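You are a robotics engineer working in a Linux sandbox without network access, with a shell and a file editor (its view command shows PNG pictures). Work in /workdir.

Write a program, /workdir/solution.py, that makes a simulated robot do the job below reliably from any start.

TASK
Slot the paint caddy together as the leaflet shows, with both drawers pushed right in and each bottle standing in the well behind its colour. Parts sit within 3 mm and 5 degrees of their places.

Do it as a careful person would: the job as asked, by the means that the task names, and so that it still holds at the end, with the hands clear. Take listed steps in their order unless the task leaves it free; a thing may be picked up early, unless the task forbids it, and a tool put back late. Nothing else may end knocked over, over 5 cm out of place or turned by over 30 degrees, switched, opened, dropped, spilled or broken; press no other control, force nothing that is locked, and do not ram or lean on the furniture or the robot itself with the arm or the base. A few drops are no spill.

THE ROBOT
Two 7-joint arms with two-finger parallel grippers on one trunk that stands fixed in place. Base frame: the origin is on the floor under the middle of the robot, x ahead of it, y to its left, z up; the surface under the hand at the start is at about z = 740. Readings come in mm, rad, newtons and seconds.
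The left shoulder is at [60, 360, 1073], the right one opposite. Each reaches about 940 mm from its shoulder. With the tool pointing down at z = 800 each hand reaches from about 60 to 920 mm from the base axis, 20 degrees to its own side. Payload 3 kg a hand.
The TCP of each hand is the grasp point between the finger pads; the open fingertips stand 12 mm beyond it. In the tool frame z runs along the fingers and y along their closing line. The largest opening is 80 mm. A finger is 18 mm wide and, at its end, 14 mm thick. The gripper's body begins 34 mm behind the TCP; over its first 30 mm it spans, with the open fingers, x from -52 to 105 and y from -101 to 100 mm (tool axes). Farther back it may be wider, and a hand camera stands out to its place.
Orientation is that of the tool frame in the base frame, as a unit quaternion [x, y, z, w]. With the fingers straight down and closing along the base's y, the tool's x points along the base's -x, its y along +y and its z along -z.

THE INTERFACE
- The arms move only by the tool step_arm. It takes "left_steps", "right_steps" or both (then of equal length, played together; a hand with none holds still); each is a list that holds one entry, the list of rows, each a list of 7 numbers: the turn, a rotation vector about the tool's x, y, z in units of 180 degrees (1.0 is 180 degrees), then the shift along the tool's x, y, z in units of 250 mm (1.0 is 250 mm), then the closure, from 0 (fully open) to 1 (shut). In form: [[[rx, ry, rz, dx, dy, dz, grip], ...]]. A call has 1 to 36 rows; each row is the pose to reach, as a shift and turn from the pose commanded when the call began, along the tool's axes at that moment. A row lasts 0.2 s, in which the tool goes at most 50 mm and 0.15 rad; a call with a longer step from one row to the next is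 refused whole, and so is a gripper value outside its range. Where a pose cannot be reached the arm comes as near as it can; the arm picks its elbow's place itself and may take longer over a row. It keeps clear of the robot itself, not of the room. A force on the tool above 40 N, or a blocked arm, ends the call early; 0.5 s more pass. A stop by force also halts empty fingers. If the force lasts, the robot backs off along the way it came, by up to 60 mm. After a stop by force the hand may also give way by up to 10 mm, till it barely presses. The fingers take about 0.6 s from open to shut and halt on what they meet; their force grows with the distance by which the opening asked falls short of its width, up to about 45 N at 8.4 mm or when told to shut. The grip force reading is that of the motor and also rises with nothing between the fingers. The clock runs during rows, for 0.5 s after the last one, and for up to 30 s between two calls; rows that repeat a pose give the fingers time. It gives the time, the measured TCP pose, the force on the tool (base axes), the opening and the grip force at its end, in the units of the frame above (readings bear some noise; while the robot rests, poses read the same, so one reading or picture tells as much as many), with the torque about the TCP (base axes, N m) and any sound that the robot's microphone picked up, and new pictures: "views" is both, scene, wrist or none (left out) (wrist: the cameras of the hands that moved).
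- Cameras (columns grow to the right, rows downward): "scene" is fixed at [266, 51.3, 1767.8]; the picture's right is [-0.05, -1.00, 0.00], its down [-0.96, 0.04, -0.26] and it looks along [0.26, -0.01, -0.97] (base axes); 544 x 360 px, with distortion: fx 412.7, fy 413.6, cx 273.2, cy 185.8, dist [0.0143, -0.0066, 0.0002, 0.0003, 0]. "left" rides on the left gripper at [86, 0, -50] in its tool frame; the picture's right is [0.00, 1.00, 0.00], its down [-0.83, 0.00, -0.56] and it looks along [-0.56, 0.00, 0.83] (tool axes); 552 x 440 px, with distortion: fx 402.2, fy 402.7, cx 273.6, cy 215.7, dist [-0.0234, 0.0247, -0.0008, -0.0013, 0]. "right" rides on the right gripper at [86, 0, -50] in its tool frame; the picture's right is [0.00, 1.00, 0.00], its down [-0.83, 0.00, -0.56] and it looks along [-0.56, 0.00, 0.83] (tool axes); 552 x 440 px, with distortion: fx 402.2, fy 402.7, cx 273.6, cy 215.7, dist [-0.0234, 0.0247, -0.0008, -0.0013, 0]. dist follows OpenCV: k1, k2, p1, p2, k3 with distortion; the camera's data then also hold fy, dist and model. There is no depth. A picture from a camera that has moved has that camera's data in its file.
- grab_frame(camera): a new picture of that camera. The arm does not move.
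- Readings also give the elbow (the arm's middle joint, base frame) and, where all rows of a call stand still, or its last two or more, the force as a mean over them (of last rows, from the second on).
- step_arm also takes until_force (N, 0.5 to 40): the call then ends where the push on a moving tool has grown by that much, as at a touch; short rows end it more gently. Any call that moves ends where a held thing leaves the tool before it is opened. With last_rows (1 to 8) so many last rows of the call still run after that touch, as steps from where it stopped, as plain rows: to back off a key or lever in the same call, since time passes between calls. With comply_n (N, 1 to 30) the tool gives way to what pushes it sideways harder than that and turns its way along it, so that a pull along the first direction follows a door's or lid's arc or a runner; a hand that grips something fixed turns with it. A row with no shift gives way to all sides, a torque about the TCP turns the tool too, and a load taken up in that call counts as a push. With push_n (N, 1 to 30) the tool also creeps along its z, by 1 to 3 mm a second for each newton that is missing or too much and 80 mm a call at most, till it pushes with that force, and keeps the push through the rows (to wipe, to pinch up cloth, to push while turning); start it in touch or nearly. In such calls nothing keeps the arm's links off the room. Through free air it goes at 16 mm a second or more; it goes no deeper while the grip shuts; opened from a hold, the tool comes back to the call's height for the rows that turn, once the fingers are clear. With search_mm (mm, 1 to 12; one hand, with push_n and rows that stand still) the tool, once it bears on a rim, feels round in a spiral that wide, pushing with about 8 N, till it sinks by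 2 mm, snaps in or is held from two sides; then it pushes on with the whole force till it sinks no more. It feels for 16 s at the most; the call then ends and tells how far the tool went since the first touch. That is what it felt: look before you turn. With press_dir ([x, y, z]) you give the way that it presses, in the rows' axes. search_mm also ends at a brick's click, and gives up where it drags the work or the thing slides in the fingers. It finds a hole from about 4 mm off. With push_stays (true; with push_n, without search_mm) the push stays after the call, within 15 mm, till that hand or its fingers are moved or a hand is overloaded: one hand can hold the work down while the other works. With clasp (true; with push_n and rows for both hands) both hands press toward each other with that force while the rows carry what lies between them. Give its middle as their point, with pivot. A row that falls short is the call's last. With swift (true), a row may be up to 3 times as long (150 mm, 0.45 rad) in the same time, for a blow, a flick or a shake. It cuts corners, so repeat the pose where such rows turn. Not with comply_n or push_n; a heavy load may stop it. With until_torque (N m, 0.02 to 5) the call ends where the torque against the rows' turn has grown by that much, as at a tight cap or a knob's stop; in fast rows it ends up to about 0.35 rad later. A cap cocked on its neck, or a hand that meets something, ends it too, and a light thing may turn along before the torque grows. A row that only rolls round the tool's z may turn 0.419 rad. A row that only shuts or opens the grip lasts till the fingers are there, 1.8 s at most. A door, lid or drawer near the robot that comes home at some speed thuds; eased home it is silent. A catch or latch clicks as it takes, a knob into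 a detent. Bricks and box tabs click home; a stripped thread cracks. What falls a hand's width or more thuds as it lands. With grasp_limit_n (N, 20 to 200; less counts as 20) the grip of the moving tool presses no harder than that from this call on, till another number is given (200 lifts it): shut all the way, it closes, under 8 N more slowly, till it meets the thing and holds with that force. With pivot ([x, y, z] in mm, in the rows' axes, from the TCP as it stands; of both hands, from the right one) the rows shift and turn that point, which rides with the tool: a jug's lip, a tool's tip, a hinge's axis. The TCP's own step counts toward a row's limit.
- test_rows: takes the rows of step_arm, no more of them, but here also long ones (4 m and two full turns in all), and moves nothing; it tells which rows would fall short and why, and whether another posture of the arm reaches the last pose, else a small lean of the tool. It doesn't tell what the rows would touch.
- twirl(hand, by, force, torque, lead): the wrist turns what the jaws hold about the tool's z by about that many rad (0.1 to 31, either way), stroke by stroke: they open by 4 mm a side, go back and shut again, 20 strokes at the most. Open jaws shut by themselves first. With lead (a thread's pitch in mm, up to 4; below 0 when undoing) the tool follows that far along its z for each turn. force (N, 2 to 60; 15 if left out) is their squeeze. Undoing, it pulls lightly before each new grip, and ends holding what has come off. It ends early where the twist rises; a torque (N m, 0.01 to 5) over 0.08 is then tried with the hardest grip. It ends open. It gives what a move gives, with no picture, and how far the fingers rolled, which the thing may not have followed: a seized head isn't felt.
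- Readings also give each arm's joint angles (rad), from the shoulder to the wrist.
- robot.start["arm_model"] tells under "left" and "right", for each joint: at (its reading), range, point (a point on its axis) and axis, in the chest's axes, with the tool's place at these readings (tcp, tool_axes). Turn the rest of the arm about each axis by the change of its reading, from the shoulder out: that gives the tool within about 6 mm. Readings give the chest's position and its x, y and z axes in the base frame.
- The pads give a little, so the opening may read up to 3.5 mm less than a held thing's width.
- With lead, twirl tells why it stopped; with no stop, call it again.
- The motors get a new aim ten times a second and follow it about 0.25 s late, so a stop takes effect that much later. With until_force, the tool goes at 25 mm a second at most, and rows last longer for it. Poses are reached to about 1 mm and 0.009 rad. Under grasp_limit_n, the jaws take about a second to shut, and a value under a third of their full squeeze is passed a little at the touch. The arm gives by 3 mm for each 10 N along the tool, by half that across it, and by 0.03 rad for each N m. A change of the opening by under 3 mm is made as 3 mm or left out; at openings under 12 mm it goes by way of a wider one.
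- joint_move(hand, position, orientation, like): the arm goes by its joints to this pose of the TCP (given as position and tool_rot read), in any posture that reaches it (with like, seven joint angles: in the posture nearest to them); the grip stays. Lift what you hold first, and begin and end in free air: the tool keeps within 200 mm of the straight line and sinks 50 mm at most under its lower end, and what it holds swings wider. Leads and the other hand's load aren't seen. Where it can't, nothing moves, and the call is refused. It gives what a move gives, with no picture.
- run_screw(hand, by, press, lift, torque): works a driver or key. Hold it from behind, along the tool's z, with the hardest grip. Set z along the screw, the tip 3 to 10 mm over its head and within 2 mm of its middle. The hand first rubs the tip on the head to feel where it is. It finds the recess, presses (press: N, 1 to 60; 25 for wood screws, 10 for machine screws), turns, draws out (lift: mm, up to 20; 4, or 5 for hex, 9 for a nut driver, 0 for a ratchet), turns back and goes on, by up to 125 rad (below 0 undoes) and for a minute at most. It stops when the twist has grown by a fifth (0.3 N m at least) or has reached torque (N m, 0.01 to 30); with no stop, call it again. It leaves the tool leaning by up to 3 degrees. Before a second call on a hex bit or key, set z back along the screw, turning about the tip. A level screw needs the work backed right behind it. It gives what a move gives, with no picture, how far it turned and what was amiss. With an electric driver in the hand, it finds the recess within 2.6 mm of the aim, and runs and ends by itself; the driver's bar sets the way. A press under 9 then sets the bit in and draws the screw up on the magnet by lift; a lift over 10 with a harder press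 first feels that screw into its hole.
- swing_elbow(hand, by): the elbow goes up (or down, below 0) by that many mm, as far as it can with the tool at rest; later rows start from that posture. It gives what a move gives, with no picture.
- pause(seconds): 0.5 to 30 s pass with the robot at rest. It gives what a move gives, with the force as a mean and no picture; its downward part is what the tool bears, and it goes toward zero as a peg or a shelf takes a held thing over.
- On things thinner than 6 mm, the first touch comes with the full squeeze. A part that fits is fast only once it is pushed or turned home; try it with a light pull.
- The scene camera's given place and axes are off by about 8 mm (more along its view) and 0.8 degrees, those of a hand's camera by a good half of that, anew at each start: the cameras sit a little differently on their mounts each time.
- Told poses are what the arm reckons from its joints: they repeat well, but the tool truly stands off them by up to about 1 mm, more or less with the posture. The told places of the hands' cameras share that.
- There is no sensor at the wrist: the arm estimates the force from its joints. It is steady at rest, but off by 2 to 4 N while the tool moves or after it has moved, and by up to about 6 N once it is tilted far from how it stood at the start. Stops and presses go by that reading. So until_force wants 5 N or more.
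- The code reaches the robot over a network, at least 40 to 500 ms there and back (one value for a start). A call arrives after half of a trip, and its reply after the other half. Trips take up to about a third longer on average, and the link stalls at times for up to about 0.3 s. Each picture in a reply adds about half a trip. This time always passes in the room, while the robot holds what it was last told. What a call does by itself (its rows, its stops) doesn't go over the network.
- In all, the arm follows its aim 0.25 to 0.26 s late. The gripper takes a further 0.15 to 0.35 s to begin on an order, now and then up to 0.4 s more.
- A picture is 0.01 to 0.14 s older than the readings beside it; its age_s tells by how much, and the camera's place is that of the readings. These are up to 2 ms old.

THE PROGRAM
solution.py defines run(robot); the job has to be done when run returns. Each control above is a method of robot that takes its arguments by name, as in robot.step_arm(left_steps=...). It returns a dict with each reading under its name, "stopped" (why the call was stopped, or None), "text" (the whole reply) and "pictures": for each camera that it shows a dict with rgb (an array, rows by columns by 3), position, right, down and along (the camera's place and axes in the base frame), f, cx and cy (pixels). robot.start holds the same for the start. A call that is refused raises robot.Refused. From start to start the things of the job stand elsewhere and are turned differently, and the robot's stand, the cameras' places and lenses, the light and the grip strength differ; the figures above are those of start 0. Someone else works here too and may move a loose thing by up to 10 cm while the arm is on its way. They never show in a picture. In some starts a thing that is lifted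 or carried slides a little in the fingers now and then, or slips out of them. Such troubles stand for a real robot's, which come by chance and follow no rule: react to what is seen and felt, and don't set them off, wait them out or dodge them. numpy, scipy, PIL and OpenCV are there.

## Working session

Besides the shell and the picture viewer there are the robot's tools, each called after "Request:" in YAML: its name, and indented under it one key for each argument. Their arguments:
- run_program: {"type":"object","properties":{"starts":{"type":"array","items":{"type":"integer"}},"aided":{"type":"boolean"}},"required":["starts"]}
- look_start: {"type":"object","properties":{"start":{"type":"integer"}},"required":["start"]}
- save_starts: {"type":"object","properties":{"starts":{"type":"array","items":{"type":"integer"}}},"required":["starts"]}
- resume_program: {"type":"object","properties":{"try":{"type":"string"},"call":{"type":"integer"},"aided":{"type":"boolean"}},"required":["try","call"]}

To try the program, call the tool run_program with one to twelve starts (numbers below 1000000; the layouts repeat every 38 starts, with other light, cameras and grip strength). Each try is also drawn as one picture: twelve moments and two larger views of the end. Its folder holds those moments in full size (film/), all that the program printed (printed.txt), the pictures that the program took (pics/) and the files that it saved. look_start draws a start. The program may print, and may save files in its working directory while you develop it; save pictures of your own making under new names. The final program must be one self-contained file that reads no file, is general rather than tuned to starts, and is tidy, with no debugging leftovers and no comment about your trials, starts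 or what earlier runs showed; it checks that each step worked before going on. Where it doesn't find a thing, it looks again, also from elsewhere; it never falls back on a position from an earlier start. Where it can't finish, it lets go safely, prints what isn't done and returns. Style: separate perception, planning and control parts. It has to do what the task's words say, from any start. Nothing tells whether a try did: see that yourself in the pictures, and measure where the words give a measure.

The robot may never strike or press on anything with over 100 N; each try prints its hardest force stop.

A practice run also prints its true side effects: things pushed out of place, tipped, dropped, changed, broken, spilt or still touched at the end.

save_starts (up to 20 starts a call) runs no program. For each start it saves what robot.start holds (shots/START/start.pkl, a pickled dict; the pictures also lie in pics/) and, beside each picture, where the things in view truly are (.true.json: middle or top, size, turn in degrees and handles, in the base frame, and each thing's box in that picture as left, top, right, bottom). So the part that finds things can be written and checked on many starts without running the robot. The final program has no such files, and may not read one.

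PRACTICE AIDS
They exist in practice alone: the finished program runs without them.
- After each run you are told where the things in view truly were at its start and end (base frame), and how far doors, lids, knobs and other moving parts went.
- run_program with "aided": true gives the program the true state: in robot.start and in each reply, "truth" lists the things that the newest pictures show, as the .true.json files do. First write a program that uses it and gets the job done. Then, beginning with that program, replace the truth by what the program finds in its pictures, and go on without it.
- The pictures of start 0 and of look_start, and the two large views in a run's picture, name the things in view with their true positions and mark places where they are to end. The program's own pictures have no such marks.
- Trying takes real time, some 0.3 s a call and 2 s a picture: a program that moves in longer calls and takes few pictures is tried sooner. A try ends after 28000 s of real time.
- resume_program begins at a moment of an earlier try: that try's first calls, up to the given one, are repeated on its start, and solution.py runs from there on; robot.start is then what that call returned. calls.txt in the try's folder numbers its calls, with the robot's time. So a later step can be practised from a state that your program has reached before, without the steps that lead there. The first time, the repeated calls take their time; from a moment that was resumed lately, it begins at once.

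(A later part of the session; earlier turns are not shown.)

```bash
cd /workdir && cat src/d_detect.py src/e_world.py
```

```text
COLOURS = ("red", "green", "blue")
SEARCH_CELL = 1.5
SEARCH_DIRECTIONS = 16
SPACE_CELL = 4.0
DEBUG = False


def rim_maps(view, low, shape, z):
    """For each direction, how much each cell of a level plane looks like the rim of a lit, pale face."""
    key = (tuple(low), shape, z)
    if key not in view.memo:
        rows, columns = np.mgrid[:shape[0], :shape[1]] * SEARCH_CELL
        pixels = view.project(np.dstack([low[0] + rows, low[1] + columns, np.full(shape, z)]))
        blur = 0.4 * SEARCH_CELL * view.focal[0] / max(view.eye[2] - z, 60)
        image = np.log(view.sample(cv2.GaussianBlur(view.rgb[..., 0], (0, 0), blur), pixels) + 8)
        pale = cv2.dilate(view.sample(view.mask("pale"), pixels), np.ones((3, 3))) * view.in_frame(pixels)
        slope = np.dstack([cv2.Sobel(image, cv2.CV_32F, *order) for order in ((0, 1), (1, 0))]) / 8
        strength = np.clip(np.linalg.norm(slope, axis=2) / 0.08, 0, 1) * pale
        angles = np.arange(SEARCH_DIRECTIONS) * 2 * np.pi / SEARCH_DIRECTIONS
        agree = np.maximum(unit(slope) @ np.array([np.cos(angles), np.sin(angles)]), 0) ** 4
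        view.memo[key] = [np.ascontiguousarray(cv2.dilate(np.float32(strength * agree[..., k]), np.ones((3, 3)))[::2, ::2])
                          for k in range(SEARCH_DIRECTIONS)]
    return view.memo[key]


def rim_template(thing, rest):
    """Points on the rims that a thing and its seated parts show from above, and the way into each face."""
    eye = 1e6 * Z
    members = [(member.shape, rest @ inv(thing.pose) @ member.pose) for member in thing.family()]
    rims = []
    for shape, pose in members:
        points, _, inward = shape.edges(carry(inv(pose), eye), pose[2, :3])
        rims.append(np.c_[carry(pose, points), inward @ pose[:3, :3].T][inward.any(1)])
    rims = np.vstack(rims)
    for shape, pose in members:
        above = carry(inv(pose), rims[:, :3] + 0.3 * rims[:, 3:] + 0.1 * Z)
        rims = rims[~rays_blocked(above, carry(inv(pose), eye), shape.hiding)]
    return rims[np.linspace(0, len(rims) - 1, min(len(rims), 90)).astype(int)]


def propose_by_rims(view, thing, rest, centre, span, count=4):
    """Likely poses of a thing that rests as told within span of the centre, the best first."""
    rims = rim_template(thing, rest)
    radius = np.linalg.norm(rims[:, :2], axis=1).max()
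    step, border = 2 * SEARCH_CELL, 42
    size = 2 * int(span / step) + 1
    low = np.round(centre[:2]) - (size // 2 + border) * step
    maps = [rim_maps(view, low, (2 * (size + 2 * border),) * 2, round(z)) for z in rims[:, 2]]
    best, best_yaw = np.zeros((2, size, size), np.float32)
    for yaw in np.linspace(0, 2 * np.pi, int(1.3 * radius) + 10, endpoint=False):
        spin = turn(Z * yaw)
        cells = np.round(carry(spin, rims[:, :3])[:, :2] / step).astype(int) + border
        directions = np.round((np.arctan2(rims[:, 4], rims[:, 3]) + yaw) * SEARCH_DIRECTIONS / (2 * np.pi)).astype(int)
        total = np.zeros((size, size), np.float32)
        for level, (row, column), direction in zip(maps, cells, directions):
            total += level[direction % SEARCH_DIRECTIONS][row:row + size, column:column + size]
        best_yaw[total > best] = yaw
        best = np.maximum(best, total)
    peaks = np.argwhere((best == ndimage.maximum_filter(best, 9)) & (best > 0.4 * len(rims)))
    peaks = sorted(peaks, key=lambda cell: -best[tuple(cell)])[:count]
    return [flat_pose(*(low + (cell + border) * step), best_yaw[tuple(cell)] + flip, 0) @ rest
            for cell in peaks for flip in (0, np.pi)[:1 if thing.shape.kind == "panel" else 2]]


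def bottle_match(view, colour, pose, offsets):
    """How well the picture's colours fit a bottle at this pose, shifted by each of the offsets."""
    eye = carry(inv(pose), view.eye)
    toward = unit(eye * (1, 1, 0))
    across = np.cross(Z, toward)
    own, white = view.mask(colour), view.mask("white")
    bands = [(own, ((12, 6, 0), (12, 12, 0), (12, 38, 0), (12, 43, 0), (10.5, 49, 0.5))),
             (white, ((9, 57, 0), (9, 61, 0), (7, 65.5, 1.3), (4.3, 72, 0.1), (1.5, 78, 9))),
             (np.maximum(own, white), ((12, 20, 0), (12, 30, 0)))]
    scores = []
    for image, rings in bands:
        spokes = [np.cos(a) * toward + np.sin(a) * across for a in (-0.8, 0, 0.8)]
        points = np.array([r * spoke + z * Z for r, z, _ in rings for spoke in spokes])
        normals = unit([spoke + slope * Z for _, _, slope in rings for spoke in spokes])
        weights = np.maximum((normals * unit(eye - points)).sum(1), 0.01)
        pixels = view.project(carry(pose, points) + offsets[:, None])
        scores.append((view.sample(image, pixels) * view.in_frame(pixels, 0)) @ weights / weights.sum())
    beside = np.array([side * 16 * across + z * Z for side in (-1, 1) for z in (6, 25, 42)])
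    outside = 1 - view.sample(own, view.project(carry(pose, beside) + offsets[:, None])).mean(1)
    return np.sqrt(scores[0] * scores[1]) * (0.7 + 0.3 * scores[2]) * outside


def propose_bottles(view, thing, rest, centre, span, count=3):
    """Likely poses of a bottle that rests as told, from the patches of its colour."""
    _, _, stats, middles = cv2.connectedComponentsWithStats(view.mask(thing.colour).astype(np.uint8))
    grid = np.array([(x, y, 0) for x in range(-36, 37, 3) for y in range(-36, 37, 3)], float)
    middle = carry(rest, 30 * Z)
    found = []
    for pixel in middles[1:][stats[1:, cv2.CC_STAT_AREA] > 20]:
        spot = view.on_level(pixel, middle[2])
        if np.abs(spot - centre)[:2].max() < span + 30:
            for yaw in np.arange(0, 2 * np.pi, 0.2) if rest[2, 2] < 0.9 else (0,):
                pose = flat_pose(*spot[:2], yaw, 0) @ shift(*-middle[:2]) @ rest
                scores = bottle_match(view, thing.colour, pose, grid)
                found.append((scores.max(), shift(*grid[scores > scores.max() - 0.01].mean(0)) @ pose))
    return [pose for score, pose in sorted(found, key=lambda f: -f[0])[:count] if score > 0.5]


def patch(view, image, thing, points, scene):
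    """The mean of a picture at those of a thing's points that are in sight, or None."""
    points = carry(thing.pose, points)
    seen = view.sees(points, scene)
    return view.sample(image, view.project(points[seen])[None])[0].mean(0) if seen.sum() >= 2 else None


def bottle_colour(view, bottle, scene):
    """The share of a bottle's visible body, above and below the label, that has its colour."""
    points = np.vstack([np.c_[circle(12, sides=12), np.full(12, z)] for z in (6, 12, 38, 43)])
    facing = (points * (1, 1, 0) / 12 * unit(carry(inv(bottle.pose), view.eye) - points)).sum(1) > 0.2
    share = patch(view, view.mask(bottle.colour), bottle, points[facing], scene) if facing.any() else None
    return 1.0 if share is None else share


def dot_colours(view, top, scene):
    """The colour of the dot before each well, or None where it is hidden or is none of the three."""
    colours = []
    for x in WELL_X:
        points = np.c_[circle(2.5, x, DOT_Y, 6), np.full(6, PLATE)]
        red, blue, _ = tint if (tint := patch(view, view.tint, top, points, scene)) is not None else (0.2, -0.2, 0)
        colours.append("red" if red > 0.5 else "blue" if blue > 0.05 and red < 0 else "green" if red < -0.08 else None)
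    return colours


def looks_right(view, thing, scene):
    """Colour tests that tell a part from those with a like outline, and its front from its back."""
    def tint(points):
        return patch(view, view.tint, thing, np.array(points, float), scene)

    kind = thing.shape.kind
    if kind == "bottle":
        return bottle_match(view, thing.colour, thing.pose, np.zeros((1, 3)))[0] > 0.6
    if kind == "drawer" and thing.upright:
        front, back = (tint([(x, y, 42) for x in (-24, -20, -16, 16, 20, 24)]) for y in (-31.5, 31.5))
        return front is not None and back is not None and (back - front) @ (1, -1, 0) > 0.04
    if kind == "base" and not thing.children:
        slot, board = (tint([(x, y, BASE_HEIGHT) for y in (-12, -4, 4)]) for x in (0, 12))
        return slot is not None and board is not None and board[2] - slot[2] > 0.3
    return True


def family_support(view, thing, scene):
    shares, counts = np.array([support(view, member, scene) for member in thing.family()]).T
    return shares @ counts / max(counts.sum(), 1), counts.sum()


def overlaps(thing, others):
    """Whether a thing is where another one is already known to be."""
    for other in others:
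        near = carry(inv(other.pose) @ thing.pose, thing.shape.boxes[0].mean(0))
        low, high = other.shape.corners.min(0), other.shape.corners.max(0)
        if other.root() is not thing and ((near > low - 1) & (near < high + 1)).all():
            return True
    return False


def detect(view, thing, rests, others, centre, span):
    """Search a view for a thing in any of the ways it can rest. It gets the pose found, or keeps its own."""
    before, scene = thing.pose, others + thing.family()
    propose = propose_bottles if thing.shape is BOTTLE else propose_by_rims
    best = (0.0, before)
    for rest in rests:
        for pose in propose(view, thing, rest, centre, span):
            thing.pose = pose
            fit([view], [thing], scene, [ON_TABLE if view.mount.error.any() else ROUGHLY_ON_TABLE], (4, 2.5, 1.5, 0.8))
            share, count = family_support(view, thing, scene)
            enough = count >= (20 if thing.shape is BOTTLE else 0.6 * len(rim_template(thing, rest)))
            if enough and share > best[0] and not overlaps(thing, others) and looks_right(view, thing, scene):
                best = (share, thing.pose)
        if best[0] > 0.85:
            break
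    found = best[0] > (0.5 if thing.shape is BOTTLE else 0.7)
    thing.pose = best[1] if found else before
    return found


def silhouette(view, things):
    image = np.zeros(view.rgb.shape[:2], np.uint8)
    for thing in things:
        for points in carry(thing.pose, thing.shape.corners).reshape(-1, 8, 3):
            cv2.fillConvexPoly(image, cv2.convexHull(view.project(points).round().astype(np.int32)), 1)
    return cv2.dilate(image, np.ones((5, 5)))


def evidence(views, colour, grid, others, room):
    """For each point of a grid in space, how much the views speak for something unknown of this colour there."""
    total = np.zeros(grid.shape[:-1])
    for view in views:
        pixels, ground = view.project(grid), view.eye + (grid - view.eye) * (TABLE - view.eye[2]) / (grid - view.eye)[..., 2:]
        known = silhouette(view, [other for other in others if other.shape is not HOLDER and colour == "birch"])
        explained = (view.sample(known, pixels) > 0) | (room(ground) < 4)
        seen = np.array([view.sees(points.reshape(-1, 3), others) for points in grid]).reshape(total.shape)
        total += seen * np.where(view.sample(view.mask(colour), pixels) > 0.5, np.where(explained, 0.2, 1), -2)
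    for other in others:
        local = carry(inv(other.pose), grid)
        for low, high in other.shape.boxes:
            total[((local > low + 2) & (local < high - 2)).all(-1)] = -2
    return np.where(room(grid) < 4, np.minimum(total, 0), total)


def propose_in_space(views, thing, others, centre, room, count=12):
    """Likely poses, in any attitude, of a thing near the centre: those that best fill its colour in all views."""
    low = np.r_[centre[:2] - 160, TABLE - SPACE_CELL]
    grid = low + SPACE_CELL * np.moveaxis(np.indices((81, 81, 38)), 0, -1)
    others = [other for other in others if np.linalg.norm(other.pose[:2, 3] - centre[:2]) < 330]
    field = evidence(views, thing.colour or "birch", grid, others, room)
    if thing.shape is BOTTLE:
        layers = [(field, np.array([(*p, z) for p in circle(7, sides=4) for z in (3, 11, 39, 45)])),
                  (evidence(views, "white", grid, others, room), np.outer((25, 57, 63, 73), Z))]
    else:
        layers = [(field, thing.shape.filling()), (-0.6 * np.maximum(field, 0), thing.shape.girdle())]
    middle = (thing.shape.corners.min(0) + thing.shape.corners.max(0)) / 2

    def scores(places, attitudes):
        total = -0.02 * places[:, 2]
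        for values, points in layers:
            cells = ((points - middle) @ attitudes.as_matrix().swapaxes(1, 2) + places[:, None] - low) / SPACE_CELL
            total += ndimage.map_coordinates(values, cells.reshape(-1, 3).T, order=1, cval=-4).reshape(len(places), -1).mean(1)
        return total

    random = np.random.default_rng(0)
    likely = ndimage.gaussian_filter(np.maximum(field, 0) ** 2, 2).ravel().argsort()[-2500:]
    places, attitudes = np.tile(grid.reshape(-1, 3)[likely], (16, 1)), Rotation.random(16 * len(likely), random)
    for spread in np.geomspace(1, 0.1, 30):
        # At first the best of all guesses are kept, and then the best of each one's variations.
        merits = scores(places, attitudes)
        best = merits.argsort()[-150:] if spread == 1 else merits.reshape(150, -1).argmax(1) + 12 * np.arange(150)
        steps = spread * random.normal(size=(150 * 12, 6)) * (np.arange(150 * 12) % 12 > 0)[:, None]
        places = places[best.repeat(12)] + 5 * steps[:, :3]
        attitudes = Rotation.from_rotvec(0.2 * steps[:, 3:]) * attitudes[best.repeat(12)]
    poses, outlines = [], []
    for k in 12 * np.argsort(-merits[best]):
        pose = make_pose(places[k], attitudes[k].as_matrix()) @ shift(*-middle)
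        outline = carry(pose, np.outer((0, 78), Z) if thing.shape is BOTTLE else thing.shape.corners)
        if len(poses) < count and all(np.linalg.norm(outline[:, None] - o, axis=2).min(1).max() > 5 for o in outlines):
            poses.append(pose)
            outlines.append(outline)
    return poses


def detect_in_space(views, thing, others, centre, room):
    """Search several views for a thing that may have fallen anyhow. It gets the pose found, or keeps its own."""
    scene, best = others + [thing], (0.0, thing.pose)
    for pose in propose_in_space(views, thing, others, centre, room):
        thing.pose = pose
        fit(views, [thing], scene, [ANYHOW], (5, 3, 2, 1.2, 0.8))
        shares, counts = np.array([support(view, thing, scene) for view in views]).T
        share = shares @ counts / (counts.sum() + 15)
        if DEBUG: print('   ', share.round(2), shares, counts, pose[:3, 3], thing.pose[:3, 3], np.degrees(np.arccos(abs(thing.pose[2, 2]))).round())
        if share > best[0]:
            best = (share, thing.pose)
    thing.pose = best[1]
    return best[0]


def leaflet_pose(x, y, yaw):
    return flat_pose(x, y, yaw) @ turn(-X * LEAFLET_LEAN)


def detect_leaflet(views, leaflet):
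    """Find the lower edge of the leaflet: the long straight border where the mat gives way to white card."""
    xs, ys = np.arange(600, 1150, 3.0), np.arange(-420, 421, 3.0)
    ground = np.dstack([*np.meshgrid(xs, ys, indexing="ij"), np.full((len(xs), len(ys)), TABLE)])
    border = np.zeros(ground.shape[:2], np.float32)
    for view in views:
        before, behind = view.project(ground - 4 * X), view.project(ground + 4 * X)
        edge = view.sample(view.mask("mat"), before) * view.sample(view.mask("white"), behind)
        border = np.maximum(border, edge * view.in_frame(behind))
    best = (0.0, None)
    for slope in np.linspace(-0.2, 0.2, 41):
        sheared = np.array([np.roll(border[:, k], -round(slope * y / 3)) for k, y in enumerate(ys)]).T
        scores = ndimage.uniform_filter(sheared, (2, 140), mode="constant")
        row, column = np.unravel_index(scores.argmax(), scores.shape)
        if scores[row, column] > best[0]:
            best = (scores[row, column], leaflet_pose(xs[row] + slope * ys[column], ys[column], -np.pi / 2 - slope))
    if best[0] > 0.35:
        leaflet.pose = best[1]
    return best[0] > 0.35


FLOOR_CELL = 5.0
FLOOR_PLAN = np.dstack([*np.meshgrid(np.arange(200, 1101, FLOOR_CELL), np.arange(-600, 601, FLOOR_CELL), indexing="ij"),
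                        np.full((181, 241), TABLE)])
STANDING = shift(z=TABLE)
NUDGED = looseness((3, 3, 1), (0.3, 0.3, 3))


def set_on_table(thing):
    """Correct a thing's pose so that it rests flat on the table, on the side that is nearest to it."""
    pose = thing.pose
    axis = np.abs(pose[2, :3]).argmax()
    up = pose[:3, axis] * np.sign(pose[2, axis])
    pose = make_pose(pose[:3, 3], (turn(unit(np.cross(up, Z)) * np.arccos(min(up[2], 1))) @ pose)[:3, :3])
    thing.pose = shift(z=TABLE - lowest(pose, thing.shape.boxes)) @ pose


def in_the_fingers(tool):
    """A prior for a held part: it can slide and turn only in the plane of the pads."""
    return looseness((3, 0.6, 3), (0.6, 4, 0.6), tool[:3, :3])


def drawer_front(view, caddy, x):
    """Where a drawer's white front meets the base, as a y in the caddy's frame, or None if no front shows."""
    ys = np.arange(-42, -30, 0.25)
    line = np.array([[(x + across, y, BASE_HEIGHT) for across in range(-22, 23, 4)] for y in ys])
    board, front = (view.sample(view.tint, view.project(carry(caddy.pose, line + step))) for step in (-1.2 * Y, 1.2 * Z))
    contrast = np.median((board - front) @ (1, -1, 0), axis=1)
    return ys[contrast > 0.9 * contrast.max()].mean() if contrast.max() > 0.08 else None


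class World:
    """What is known of the table: where the parts are, and where the mat is bare."""

    def __init__(self):
        self.holder, self.base, self.top = Thing("panel holder", HOLDER), Thing("base", BASE), Thing("top", TOP)
        self.panels = [Thing("short panel", SHORT_PANEL) for _ in SLOT_X] + [Thing("back panel", BACK_PANEL)]
        for panel, y in zip(self.panels, HOLDER_Y):
            panel.seat(self.holder, shift(0, y, PANEL_LEVEL))
        self.drawers = [Thing("drawer", DRAWER) for _ in DRAWER_X]
        self.bottles = [Thing(colour + " bottle", BOTTLE, colour=colour) for colour in COLOURS]
        self.leaflet = Thing("leaflet", leaflet_shape(), leaflet_pose(FLOOR_PLAN[-1, 0, 0], 0, -np.pi / 2))
        self.parts = [self.holder, self.top, self.base, *self.drawers, *self.bottles, *self.panels]
        self.missing = [thing for thing in self.parts if thing.parent is None]
        self.bare = np.zeros(FLOOR_PLAN.shape[:2], bool)
        self.dot_votes = np.zeros((len(WELL_X), len(COLOURS)))

    def scene(self):
        """All parts whose place is known."""
        return [thing for thing in self.parts if thing.root() not in self.missing]

    def standing(self):
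        """The known parts that rest on the table by themselves."""
        return [thing for thing in self.scene() if thing.parent is None]

    def obstacles(self, *without):
        return [t for t in self.scene() if t.root() in self.parts and t not in without] + [self.leaflet]

    def skyline(self, point):
        """The height of the tallest part near a point."""
        near = [t for t in self.obstacles()[:-1] if np.linalg.norm((t.pose[:3, 3] - point)[:2]) < 130]
        return max((carry(t.pose, t.shape.corners)[:, 2].max() for t in near), default=TABLE)

    def is_loose(self, thing):
        return thing.parent is None and thing not in (self.holder, self.base, self.leaflet)

    def lose(self, thing):
        thing.unseat()
        if thing not in self.missing:
            self.missing.append(thing)

    def search(self, view, thing, centre, span):
        """Look for a thing near the centre; it counts as known again if it is found."""
        others = [other for other in self.scene() if other not in thing.family()]
        found = detect(view, thing, [STANDING], others, centre, span)
        if found and thing in self.missing:
            self.missing.remove(thing)
        return found

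    def track(self, view, thing, prior):
        """Refit a thing where it is thought to be. Returns whether it is there, or None if the view cannot tell."""
        before, scene = thing.pose, self.scene()
        count = family_support(view, thing, scene)[1]
        if count < 14:
            return None
        fit([view], [thing], scene, [16 * prior], (1.5, 0.8))
        near, share = thing.pose, family_support(view, thing, scene)[0]
        if share < 0.92:
            thing.pose = before
            fit([view], [thing], scene, [prior])
            wide_share = family_support(view, thing, scene)[0]
            thing.pose, share = (thing.pose, wide_share) if wide_share > share + 0.06 else (near, share)
        if thing.shape is BOTTLE:
            share = min(share + 0.2, 1.5 * bottle_colour(view, thing, scene))
        if share > 0.6:
            return True
        thing.pose = before
        return False if count >= (30 if thing.shape is BOTTLE else 50) and share < 0.45 else None

    def observe(self, view):
        """Bring all that stands in a view up to date. Returns the things that were seen."""
        seen = []
        for thing in self.standing():
            set_on_table(thing)
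            there = self.track(view, thing, NUDGED)
            if there:
                seen.append(thing)
            elif there is not None:
                self.lose(thing)
        for thing in list(self.missing):
            centre = thing.pose[:3, 3]
            if view.in_frame(view.project(centre), -150) and self.search(view, thing, centre, 130):
                seen.append(thing)
        if self.top.root() in seen and self.top.upright:
            for well, colour in enumerate(dot_colours(view, self.top, self.scene())):
                self.dot_votes[well] += np.array(COLOURS) == colour
        return seen

    def well_colours(self):
        """The colour that belongs to each well, or None while the dots seen leave it in doubt."""
        orders = sorted(itertools.permutations(range(len(COLOURS))), key=lambda o: -self.dot_votes[range(len(o)), o].sum())
        best, second = (self.dot_votes[range(len(order)), order].sum() for order in orders[:2])
        return [COLOURS[k] for k in orders[0]] if best >= second + 2 else None

    def discover(self, views, things):
        """Search whole views for those of the things that are missing."""
        for view, thing in itertools.product(views, things):
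            if thing in self.missing:
                self.search(view, thing, view.on_level(view.centre, TABLE), 300)

    def calibrate(self, views):
        """Fit one camera's error on its mount, together with the wooden parts that its views show."""
        things, scene = [t for t in self.standing() if t.shape is not BOTTLE], self.scene()
        priors = [ON_TABLE] * len(things)
        for thing in things:
            set_on_table(thing)
        fit(views, things, scene, priors, (10, 10, 6, 3, 1.5), calibrate=True)
        moved = [(view, thing) for view in views for thing in things if family_support(view, thing, scene)[0] < 0.5]
        fit(views, things, scene, priors, (1.5, 0.8, 0.8), calibrate=True, skip=moved)

    def map_mat(self, views):
        """Note where the mat is bare, or is covered only by parts that are kept track of."""
        for view in views:
            seen = view.sees(FLOOR_PLAN.reshape(-1, 3), []).reshape(self.bare.shape)
            self.bare |= seen & (view.sample(view.mask("mat"), view.project(FLOOR_PLAN)) > 0.5)
        along = np.arange(-450, 451, FLOOR_CELL)
        behind = flat_pose(*self.leaflet.pose[:2, 3], yaw_of(self.leaflet.pose)) @ shift(y=30)
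        beside = along[self.room(carry(behind, along[:, None] * X)) > 12]
        self.leaflet.shape = leaflet_shape((beside[beside < 0].max(initial=-450), beside[beside > 0].min(initial=450)))
        for thing in self.standing():
            extent = np.abs(thing.shape.corners).max(0) + 20
            self.bare |= (np.abs(carry(inv(thing.pose), FLOOR_PLAN)) < extent)[..., :2].all(2)

    def room(self, points):
        """How far each point is from the table's edge and from all that is no part of the job."""
        distance = ndimage.distance_transform_edt(np.pad(self.bare, 1)) * FLOOR_CELL
        cells = (points - FLOOR_PLAN[0, 0]).reshape(-1, 3)[:, :2] / FLOOR_CELL + 1
        return ndimage.map_coordinates(distance, cells.T, order=1).reshape(points.shape[:-1])
```

```bash
cd /workdir && cat src/f_plan.py
```

```text
# ======================================================================================
# Planning
# ======================================================================================

DOWN = turn(Y * np.pi)
CAMERA_AXIS = unit((-0.56, 0, 0.83))
OPEN = 80.0
FAST, STEADY, GENTLE = (45.0, 0.14), (25.0, 0.1), (10.0, 0.05)  # mm and rad per row
TRAVEL_LEVEL = TABLE + 90
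BLOCKED = 6.0  # the cost of having to move a loose part out of the way


def tool_pose(point, yaw, pitch=0.0):
    """Fingers down with the camera facing yaw; with pitch they lean the way that it faces."""
    return shift(*point) @ turn(Z * yaw) @ turn(-Y * pitch) @ DOWN


def view_pose(point, distance, yaw, pitch):
    """The tool's pose at which its camera looks at a point from this far."""
    axes = tool_pose((0, 0, 0), yaw, pitch)
    return shift(*(point - carry(axes, CAMERA_PLACE + distance * CAMERA_AXIS))) @ axes


def swing_and_yaw(pose):
    """A tool's attitude as a lean from the vertical (a rotation vector) and a turn about the vertical."""
    swing = unit(np.cross(-Z, pose[:3, 2])) * np.arccos(np.clip(-pose[2, 2], -1, 1))
    return swing, yaw_of(turn(-swing) @ pose @ DOWN)


def hand_boxes(opening):
    body = [box(46, 204, (-66, -34)), box(66, 204, (-100, -66)), box((-52, -23), 36, (-78, -42))]
    camera = [box((72, 108), 32, (-78, -44)), box((23, 100), 32, (-110, -70))]
    wrist = [box(96, 96, (-155, -100)), box(260, 260, (-290, -155))]
    return np.concatenate([finger_boxes(opening), body, camera, wrist])


def separation(poses, boxes, things):
    """For each pose and thing, how far at least the boxes at that pose stay from the thing."""
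    middles, halves = boxes.mean(1), (boxes[:, 1] - boxes[:, 0]) / 2
    result = np.zeros((len(poses), len(things)))
    for k, thing in enumerate(things):
        theirs = thing.shape.boxes
        their_halves = (theirs[:, 1] - theirs[:, 0]) / 2
        relative = inv(thing.pose) @ poses
        axes = relative[:, :3, :3]
        apart = (middles @ axes.swapaxes(1, 2) + relative[:, None, :3, 3])[:, :, None] - theirs.mean(1)
        on_their_axes = np.abs(apart) - their_halves - (halves @ np.abs(axes).swapaxes(1, 2))[:, :, None]
        on_own_axes = np.abs(apart @ axes[:, None]) - halves[:, None] - (their_halves @ np.abs(axes))[:, None]
        result[:, k] = np.maximum(on_their_axes, on_own_axes).max(3).min((1, 2))
    return result


def lowest(poses, boxes):
    """The height of the lowest corner of the boxes at each pose."""
    return (poses[..., 2, :3] @ corners(boxes).T).min(-1) + poses[..., 2, 3]


def raised(pose, boxes, level=TRAVEL_LEVEL):
    return shift(z=max(0.0, level - lowest(pose, boxes))) @ pose


class Reach:
    """What one arm can reach, worked out from its build with the elbow up."""

    def __init__(self, model, chest):
        points = np.array(model["point"])
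        wrist = (points[5] - model["tcp"]) @ np.transpose(model["tool_axes"])
        self.shoulder = carry(chest, points[1])
        self.side = np.sign(self.shoulder[1])
        self.upper, self.lower = np.linalg.norm(points[[3, 5]] - points[[1, 3]], axis=1)
        self.crank = np.arccos(abs(unit(points[5] - points[3]) @ model["axis"][4]))
        self.offset, self.length = np.hypot(*wrist[:2]), -wrist[2]
        rolls = np.array(model["range"][6]) * -np.dot(model["axis"][6], model["tool_axes"][2])
        self.roll_middle, self.roll_span = rolls.mean(), np.ptp(rolls) / 2

    def azimuth(self, point):
        return np.arctan2(point[1] - self.shoulder[1], point[0] - self.shoulder[0])

    def posture(self, poses):
        """For each pose: how far the arm is stretched (1 is straight), and the wrist's roll from mid-range."""
        axis = poses[:, :3, 2]
        flange = poses[:, :3, 3] - self.length * axis - self.shoulder
        forearm = ahead = unit(flange * (1, 1, 0))
        for _ in range(3):
            # The wrist's centre lies off the tool's axis, back along the forearm; "ahead" decides where they align.
            guide = forearm + 0.25 * ahead
            back = unit(axis * (guide * axis).sum(1, keepdims=True) - guide)
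            wrist = flange + self.offset * back
            span, outward = np.linalg.norm(wrist, axis=1, keepdims=True), unit(wrist)
            cosine = (span ** 2 + self.lower ** 2 - self.upper ** 2) / (2 * span * self.lower)
            dip = np.arccos(np.clip(cosine, -1, 1)) + self.crank
            forearm = np.cos(dip) * outward + np.sin(dip) * unit(outward * outward[:, 2:] - Z)
        roll = np.arctan2((back * poses[:, :3, 1]).sum(1), (back * poses[:, :3, 0]).sum(1))
        return span[:, 0] / (self.upper + self.lower), wrap(roll - self.roll_middle)

    def strain(self, poses):
        """A cost for each pose: 0 where it is easy to reach, infinite where it is out of reach."""
        stretch, roll = self.posture(poses)
        across = -self.side * poses[:, 1, 3]
        shares = np.array([(stretch - 0.9) / 0.096, (0.52 - stretch) / 0.14, (across - 100) / 160,
                           (np.abs(roll) - self.roll_span + rad(40)) / rad(33)])
        return np.where(shares.max(0) > 1, np.inf, 2 * (np.maximum(shares, 0) ** 3).sum(0))

    def line(self, start, end, pace=FAST):
        """Poses along the straight way to the end, turning the way that the wrist can."""
        (swing, yaw), (end_swing, end_yaw) = swing_and_yaw(start), swing_and_yaw(end)
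        rolls = self.posture(np.array([start, end]))[1]
        likely = self.azimuth(end[:3, 3]) - self.azimuth(start[:3, 3]) + rolls[1] - rolls[0]
        spin, way = likely + wrap(end_yaw - yaw - likely), (end - start)[:3, 3]
        count = int(max(np.linalg.norm(way) / pace[0], (abs(spin) + np.linalg.norm(end_swing - swing)) / pace[1])) + 1
        return [shift(*start[:3, 3] + s * way) @ turn(swing + s * (end_swing - swing)) @ tool_pose((0, 0, 0), yaw + s * spin)
                for s in np.arange(1, count + 1) / count]


def plan_travel(reach, start, end, boxes, obstacles):
    """Waypoints from start to end: up, across above all that stands on the table, and down."""
    def drawn_in(pose, by):
        return shift(*by * unit((reach.shoulder - pose[:3, 3]) * (1, 1, 0))) @ pose

    options = []
    for rise, inward in sorted(itertools.product((0, 25, 50, 85, 130, 200), (0, 80, 160)), key=sum):
        a, b = (raised(pose, boxes, TRAVEL_LEVEL + rise) for pose in (start, end))
        way = [a, drawn_in(a, inward), drawn_in(b, inward), b] if inward else [a, b]
        poses = np.array([a] + [p for leg in zip(way, way[1:]) for p in reach.line(*leg, (15, 0.1))])
        room = np.minimum(separation(poses, boxes, obstacles).min(1, initial=99), lowest(poses, boxes) - TRAVEL_LEVEL + 25)
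        unreachable = np.isinf(reach.strain(poses[1:])).mean()
        options.append((min(room.min(), 15) - 30 * unreachable, way + [end]))
        if options[-1][0] >= 15:
            break
    return max(options, key=lambda option: option[0])[1]


def plan_view(arm, world, point, distance, yaw, pitch):
    """A free, reachable pose that is as like the wanted view of the point as can be, and its cost."""
    changes = np.array(list(itertools.product((0, 50, 100, 170), rad(np.arange(-90, 91, 15)), rad((-15, 0, 15)))))
    poses = np.array([view_pose(point, distance + d, yaw + y, pitch + p) for d, y, p in changes])
    boxes = arm.boxes()
    free = (separation(poses, boxes, world.obstacles()).min(1, initial=99) > 25) & (lowest(poses, boxes) > TRAVEL_LEVEL + 10)
    costs = np.where(free, np.abs(changes) @ (0.01, 1.5, 2.0) + arm.reach.strain(poses), np.inf)
    return poses[costs.argmin()], costs.min()


@dataclass(eq=False)
class Grasp:
    """A way to hold a part: the tool's pose in the part's frame, the width between the pads, and a cost."""
    pose: np.ndarray
    width: float
    opening: float
    cost: float = 0.0


def leaning_grasps(point, yaw, width, opening, pitches, cost=0.0):
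    """Grasps that lean about the closing line, with the fingertips no lower than in the upright one."""
    grasps = []
    for pitch in rad(pitches):
        dip = 10 * abs(np.sin(pitch)) + 12 * (np.cos(pitch) - 1)
        grasps.append(Grasp(shift(z=dip) @ tool_pose(point, yaw, pitch), width, opening, cost + abs(pitch) * 2))
    return grasps


LEANS = (0, -15, 15, -30, 30, -42, 42)
# Long parts are held off their middle toward the camera, which then sees past their end.
FITTING_GRASPS = {
    SHORT_PANEL: leaning_grasps((0, 0, 14), 0, 6, 24, LEANS),
    BACK_PANEL: [g for x in (-26, -42) for g in leaning_grasps((x, 0, 14), 0, 6, 24, LEANS, -(26 + x) / 50)],
    TOP: [g for side, x in itertools.product((1, -1), (19, 40)) for g in leaning_grasps(
        (-side * x, WELL_Y, 22), (1 - side) * np.pi / 2, 36, 56, (0, -15, 15, -30), (x - 19) / 50)],
    DRAWER: [Grasp(tool_pose((0, -21, 36), -np.pi / 2, rad(-15)), 58, 76)],
    BOTTLE: leaning_grasps((0, 0, 49), 0, 24, 48, (0, -15, 15)) + leaning_grasps((0, 0, 49), 0, 24, 48, (-30, 30), 1.0),
}
MOVING_GRASPS = {
    TOP: [g for x, yaw in itertools.product((-45, -19, 19, 45), (0, np.pi)) for g in leaning_grasps(
        (x, WELL_Y, 22), yaw, 36, 56, LEANS, abs(x) / 50)],
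    DRAWER: [g for yaw, width in ((-90, 58), (90, 58), (0, 66), (180, 66)) for g in leaning_grasps(
        (0, 0, 40), rad(yaw), width, min(width + 18, OPEN), LEANS, (width - 58) / 16)],
    BOTTLE: leaning_grasps((0, 0, 49), 0, 24, 48, LEANS),
}
SYMMETRY = {SHORT_PANEL: 2, BACK_PANEL: 2, BOTTLE: 24}


def spins(count):
    return np.array([turn(Z * angle) for angle in np.arange(count) * 2 * np.pi / count])


def alike(poses, shape):
    """For each pose of a part, all those in which it looks the same."""
    return np.array(poses)[:, None] @ spins(SYMMETRY.get(shape, 1))


def crowding(world, poses, boxes, obstacles):
    """A cost for how close the boxes come to things at each pose, and which loose parts are in their way."""
    apart = separation(poses, boxes, obstacles)
    loose = np.array([world.is_loose(thing) for thing in obstacles])
    blocked = apart < np.where(loose, 5, 1)
    costs = np.where(blocked, np.where(loose, BLOCKED, np.inf), 0.6 * np.clip(1 - apart / 15, 0, 1) ** 2).sum(1)
    return costs, blocked


def blockers(world, poses, boxes, obstacles):
    return [thing for thing, hit in zip(obstacles, crowding(world, poses, boxes, obstacles)[1].any(0)) if hit]


def hand_costs(arm, world, poses, opening, obstacles):
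    """The cost of bringing the open hand down to each of the poses (in an array of any shape)."""
    flat, boxes = poses.reshape(-1, 4, 4), hand_boxes(opening)
    costs = np.maximum(arm.reach.strain(flat), arm.reach.strain(shift(z=80) @ flat))
    costs[lowest(flat, boxes) < TABLE + 1.5] = np.inf
    possible = np.isfinite(costs)
    if possible.any():
        costs[possible] += crowding(world, flat[possible], boxes, obstacles)[0]
    return costs.reshape(poses.shape[:-2])


@dataclass
class Transfer:
    """How a part gets from one place to another. Its pose at each end is the one of its alike poses that suits."""
    cost: float
    arm: object = None
    grasp: Grasp = None
    source: np.ndarray = None
    goal: np.ndarray = None
    goal_index: int = 0


def plan_transfers(arms, world, thing, sources, goals, grasps, goal_costs=0.0):
    """For each source, the cheapest way to carry the thing from there to one of the goals."""
    sources, goals, obstacles = alike(sources, thing.shape), alike(goals, thing.shape), world.obstacles(thing)
    best = [Transfer(np.inf)] * len(sources)
    for arm, grasp in itertools.product(arms, grasps):
        picks = hand_costs(arm, world, sources @ grasp.pose, grasp.opening, obstacles) + grasp.cost
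        if (picks.min(1) < [transfer.cost for transfer in best]).any():
            places = hand_costs(arm, world, goals @ grasp.pose, grasp.opening, obstacles) + np.reshape(goal_costs, (-1, 1))
            index = np.unravel_index(places.argmin(), places.shape)
            for k, costs in enumerate(picks + places[index]):
                if costs.min() < best[k].cost:
                    best[k] = Transfer(costs.min(), arm, grasp, sources[k, costs.argmin()], goals[index], index[0])
    return best


def free_spots(world, thing, keep_out, count=40):
    """Roomy places on the mat near a part, in several turns each, and a cost for each."""
    points = FLOOR_PLAN[::5, ::5].reshape(-1, 3)
    points = points[(np.abs(points[:, 1]) < 380) & (points[:, 0] > 330)]
    radius = np.linalg.norm(thing.shape.corners[:, :2], axis=1).max()
    poses = np.array([shift(*point) for point in points])
    column = np.array([box(1, 1, (0, 60))])
    room = np.minimum(separation(poses, column, world.obstacles(thing) + keep_out).min(1), world.room(points) - 20) - radius
    costs = np.linalg.norm(points - thing.pose[:3, 3], axis=1) / 200 + 3 * np.clip(1 - room / 70, 0, 1) ** 2
    order = [k for k in costs.argsort() if room[k] > 12]
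    chosen = order[:count // 2] + order[count // 2::6][:count // 2]
    turns = spins(1 if thing.shape is BOTTLE else 12)
    return (poses[chosen][:, None] @ turns).reshape(-1, 4, 4), np.repeat(costs[chosen], len(turns))


def plan_parking(arms, world, thing, keep_out, goals=None):
    """How to set a loose part down elsewhere: out of the way, or where it can be taken on to one of the goals."""
    spots, costs = free_spots(world, thing, keep_out)
    if not len(spots):
        return Transfer(np.inf)
    grasps = FITTING_GRASPS[thing.shape]
    if goals is None:
        poses = alike(spots, thing.shape) @ grasps[0].pose
        later = [hand_costs(arm, world, poses, grasps[0].opening, world.obstacles(thing)).min(1) for arm in arms]
        costs = costs + np.minimum(np.min(later, axis=0), 4)
    else:
        costs = costs + [transfer.cost for transfer in plan_transfers(arms, world, thing, spots, goals, grasps)]
    return plan_transfers(arms, world, thing, [thing.pose], spots, MOVING_GRASPS[thing.shape], costs)[0]


@dataclass
class Drag:
    """How a part that cannot be taken where it lies is hooked with the fingertips and drawn along the table."""
    cost: float
    arm: object = None
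    opening: float = 0.0
    start: np.ndarray = None
    way: np.ndarray = None


# Edges to hook behind: the middle of the edge, the height of the face under it, its inward yaw and its length.
HOOKS = {
    TOP: [((0, WELL_Y + 18 * s, BLOCK), 14, -90 * s, 114) for s in (-1, 1)] + [
        ((57 * s, WELL_Y, BLOCK), 14, 90 + 90 * s, 36) for s in (-1, 1)],
    BASE: [((0, 43 * s, BASE_HEIGHT), 15, -90 * s, 150) for s in (-1, 1)] + [
        ((75 * s, 0, BASE_HEIGHT), 15, 90 + 90 * s, 86) for s in (-1, 1)],
    HOLDER: [((0, HOLDER_Y[3] + 3, PANEL_LEVEL + 30), 35, -90, 138)] + [
        ((75 * s, 0, BASE_HEIGHT), 15, 90 + 90 * s, 160) for s in (-1, 1)],
}


def plan_drag(arms, world, thing, distances, onward):
    """The drag after which the next step is cheapest; onward gives that step's cost as things then stand."""
    best, before, obstacles = Drag(np.inf), thing.pose, world.obstacles(*thing.family())
    for (point, height, inward, length), distance in itertools.product(HOOKS.get(thing.shape, []), distances):
        way = shift(*distance * (before @ turn(Z * rad(inward)))[:3, 0])
        opening = np.clip(length - 40, 0, 70)
        # The fingertips trail behind the hand, with the camera on either side of it.
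        starts = np.array([before @ tool_pose(point, rad(inward + 90 - 90 * side), -side * lean) @ shift(
            15 * side, 0, (height - 2.5 + 5 * np.sin(lean)) / np.cos(lean) - 12)
            for side in (1, -1) for lean in rad((0, 14, 28))])
        ends = way @ starts
        swept = np.array([shift(*way[:3, 3] * share) @ before for share in (0.3, 0.65, 1)])
        on_mat = world.room(swept[-1][:3, 3]) > min(100, world.room(before[:3, 3]))
        cost = distance / 100 + crowding(world, swept, thing.shape.boxes, obstacles)[0].max() + (0 if on_mat else np.inf)
        hands = np.array([np.maximum(hand_costs(arm, world, starts, opening, world.obstacles()),
                                     hand_costs(arm, world, ends, opening, obstacles)) for arm in arms])
        if cost + hands.min() < best.cost:
            thing.pose = swept[-1]
            cost += hands.min() + onward()
            thing.pose = before
            if cost < best.cost:
                which, lean = np.unravel_index(hands.argmin(), hands.shape)
                best = Drag(cost, arms[which], opening, starts[lean], way)
    return best


# The room that the caddy takes up, and that the hand needs before it to put the drawers in.
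WORK_SPACE = Shape("work space", [box(190, (-50, 60), (0, 100)), box(210, (-135, -40), (0, 100)),
                                  box(290, (-175, -40), (50, 100)), box(340, (-110, 145), (92, 130))])
PUSH_LEAN = rad(-28)


def pushing_pose(x, y):
    """In the caddy's frame: shut fingers lean in under the top, with their leading edge at x, y."""
    return tool_pose((x, y, BASE_HEIGHT + 14), -np.pi / 2, PUSH_LEAN) @ shift(-9, 0, -12)


def site_costs(arms, world, sites):
    """How badly each pose of the base suits the building: for reach, for room and for the things in the way."""
    outline = np.c_[rectangle(170, 175, 0, -35), np.zeros(4)]
    outline = np.vstack([outline, (outline + np.roll(outline, 1, 0)) / 2, outline.mean(0)])
    room = world.room(outline @ sites[:, :3, :3].swapaxes(1, 2) + sites[:, None, :3, 3]).min(1)
    costs = np.where(room > 10, np.clip(1 - room / 40, 0, 1), np.inf)
    keys = [pushing_pose(x, -60) for x in DRAWER_X] + [tool_pose((0, 0, 100), np.pi / 2)]
    strains = np.array([[arm.reach.strain(sites @ key) for key in keys] for arm in arms])
    costs += np.minimum(strains, 4).sum((0, 1)) + np.where(np.isinf(strains).all(0).any(0), np.inf, 0)
    return costs + crowding(world, sites, WORK_SPACE.boxes, world.obstacles(*world.base.family()))[0]


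def slide_paths(start, sites, count):
    """Ways for the base to each site: it turns either way round, and before, while or after it shifts."""
    even = np.linspace(0, 1, count)
    early, late = np.minimum(2 * even, 1), np.maximum(2 * even - 1, 0)
    short = wrap(np.arctan2(sites[:, 1, 0], sites[:, 0, 0]) - yaw_of(start))
    paths = np.tile(np.eye(4), (len(sites), 6, count, 1, 1))
    timings = ((even, even), (early, late), (late, early))
    for k, (spin, (shifting, turning)) in enumerate(itertools.product((short, short - np.sign(short) * 2 * np.pi), timings)):
        yaws = yaw_of(start) + spin[:, None] * turning
        paths[:, k, :, :3, :3] = Rotation.from_rotvec(yaws.reshape(-1, 1) * Z).as_matrix().reshape(-1, count, 3, 3)
        paths[:, k, :, :3, 3] = start[:3, 3] + ((sites - start)[:, None, :3, 3] * (1, 1, 0)) * shifting[:, None]
    return paths


@dataclass
class Slide:
    """How the base is slid to its site by a panel that stands in it."""
    cost: float
    arm: object = None
    grasp: Grasp = None
    path: np.ndarray = None


def plan_slide(arms, world, handle):
    """The best site for the base and the way there; no arm is named if it does well enough where it is."""
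    base, obstacles = world.base, world.obstacles(*world.base.family())
    sites = np.array([flat_pose(x, y, rad(yaw)) for x, y, yaw in itertools.product(
        range(380, 721, 20), range(-160, 161, 20), range(-135, -44, 15))])
    costs = site_costs(arms, world, sites) + np.linalg.norm((sites - base.pose)[:, :2, 3], axis=1) / 400
    chosen = costs.argsort()[:150]
    paths = slide_paths(base.pose, sites[chosen], 25)
    apart = separation(paths.reshape(-1, 4, 4), BASE.boxes, obstacles).reshape(-1, 25, len(obstacles))
    loose = np.array([world.is_loose(thing) for thing in obstacles])
    grazed = (apart < np.minimum(12, apart[:, :1] - 1)).any(1)
    turned = np.abs(wrap(np.diff(np.arctan2(paths[..., 1, 0], paths[..., 0, 0])))).sum(-1)
    totals = (costs[chosen, None] + 0.2 * turned).ravel() + np.where(grazed, np.where(loose, BLOCKED, np.inf), 0).sum(1)
    totals[world.room(paths[..., :3, 3]).min(-1).ravel() < min(90, world.room(base.pose[:3, 3]) - 10)] = np.inf
    best = Slide(site_costs(arms, world, base.pose[None])[0] - 1)
    for k in totals.argsort()[:200]:
        for arm, grasp, spin in itertools.product(arms, FITTING_GRASPS[handle.shape], spins(2)):
            if totals[k] + grasp.cost < best.cost:
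                path = paths.reshape(-1, 25, 4, 4)[k]
                cost = totals[k] + grasp.cost + hand_costs(arm, world, path @ handle.local @ spin @ grasp.pose,
                                                           grasp.opening, obstacles).max()
                if cost < best.cost:
                    best = Slide(cost, arm, Grasp(spin @ grasp.pose, grasp.width, grasp.opening), path)
    return best


def misfit(thing, target):
    """How far the corners of a part are from those of its target, across the way that it goes in."""
    errors = carry(inv(target) @ thing.pose, thing.shape.corners) - thing.shape.corners
    return np.abs(errors[:, [0, 2] if thing.shape is DRAWER else [0, 1]]).max()


def marker(pose, boxes):
    """A stand-in obstacle for room that has to stay free."""
    return Thing("kept free", Shape("marker", boxes), pose)
```

```bash
cd /workdir && cat src/g_control.py
```

```text
# ======================================================================================
# Control
# ======================================================================================

class Setback(Exception):
    """A step has not worked. The job takes stock and tries it again."""


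class Arm:
    """One arm with its gripper and camera. A part that it holds is seated in its hand."""

    def __init__(self, robot, name, readings):
        self.robot, self.name, self.readings = robot, name, readings
        chest = make_pose(readings["chest position"], np.transpose(readings["chest axes"]))
        self.reach = Reach(readings["arm_model"][name], chest)
        self.mount = Mount()
        self.hand = Thing(name + " hand", None)
        self.read({})
        self.aim, self.asked_opening, self.grasp = self.pose, OPEN, None
        self.rest = tool_pose((400, 480 * self.reach.side, 1080), 0.0)

    def read(self, reply):
        self.readings.update(reply)
        axes = Rotation.from_quat(self.readings[self.name + "_tool_rot"]).as_matrix()
        self.hand.pose = make_pose(self.readings[self.name + "_position"], axes)

    @property
    def pose(self):
        return self.hand.pose

    @property
    def opening(self):
        return self.readings[self.name + "_grip_width"]

    @property
    def held(self):
        return self.hand.children[0] if self.hand.children else None

    def boxes(self):
        """Boxes round the hand and what it holds, in the tool's axes."""
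        loads = [carry(thing.local, thing.shape.corners) for thing in self.hand.children]
        return np.array([*hand_boxes(self.opening), *([load.min(0), load.max(0)] for load in loads)])

    def view_of(self, reply):
        return View(reply["pictures"][self.name], self.mount, self.pose, self.opening)

    def look(self):
        reply = self.robot.grab_frame(camera=self.name)
        self.read(reply)
        return self.view_of(reply)

    def follow(self, poses, **options):
        """Run through the poses, one to a row. Returns False if the robot stopped on the way."""
        for first in range(0, len(poses), 36):
            batch = poses[first:first + 36]
            steps = inv(self.aim) @ np.array(batch)
            rows = [[*map(float, (*twist(step) / np.pi, *step[:3, 3] / 250, 1 - self.asked_opening / OPEN))] for step in steps]
            reply = self.robot.step_arm(**{self.name + "_steps": [rows]}, **options)
            self.read(reply)
            # The commanded pose is not told; it is reckoned from the rows and drawn toward the readings.
            error = inv(batch[-1]) @ self.pose
            astray = reply["stopped"] or np.linalg.norm(error[:3, 3]) > 3 or np.linalg.norm(twist(error)) > 0.025
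            self.aim = self.pose if astray else batch[-1] @ nudge(0.2 * np.r_[error[:3, 3], twist(error)])
            if self.held and not self.has_hold():
                raise Setback(f"the {self.held.name} has slipped out of the fingers")
            if reply["stopped"]:
                return False
        return True

    def move(self, *waypoints, pace=FAST):
        """Move in straight lines through free air, with a halt at each corner."""
        poses, last = [], self.aim
        for waypoint in waypoints:
            if max(np.array(gap(last, waypoint)) / (0.1, 0.001)) > 1:
                poses += self.reach.line(last, waypoint, pace) + [waypoint]
                last = waypoint
        went = self.follow(poses)
        distance, angle = gap(self.pose, waypoints[-1])
        if not went or distance > 6 or angle > 0.06:
            raise Setback(f"the {self.name} hand did not get where it was sent")

    def settle(self, target, tolerance):
        """Get the held part as near to a pose as the joints' friction allows, by a few small corrections."""
        for _ in range(5):
            if misfit(self.held, target) < tolerance:
                break
            error = inv(self.pose) @ self.tool_for(target)
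            self.move(self.aim @ nudge(0.6 * np.r_[error[:3, 3], twist(error)]), pace=GENTLE)

    def tool_for(self, target):
        """The tool's pose that puts the held part at the target."""
        return target @ inv(self.held.local)

    def feel(self, target, force=8.0):
        """Move slowly toward the target till something resists. Returns whether it got there."""
        return self.follow(self.reach.line(self.aim, target, (4.0, 0.03)), until_force=force)

    def set_opening(self, opening):
        opening = float(np.clip(opening, 0, OPEN))
        if opening != self.asked_opening:
            self.asked_opening = opening
            self.follow([self.aim] * 2)

    def take(self, thing, grasp):
        """Note that the fingers have closed on a part: the pads centre it and set it square between them."""
        error = inv(grasp.pose) @ inv(thing.pose) @ self.pose
        thing.seat(self.hand, inv(grasp.pose @ nudge(np.r_[error[:3, 3], twist(error)] * (1, 0, 1, 0, 1, 0))))
        self.grasp = grasp

    def has_hold(self):
        return self.opening > self.grasp.width - 4

    def let_go(self):
        self.held.unseat()
        self.set_opening(self.grasp.opening)
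```

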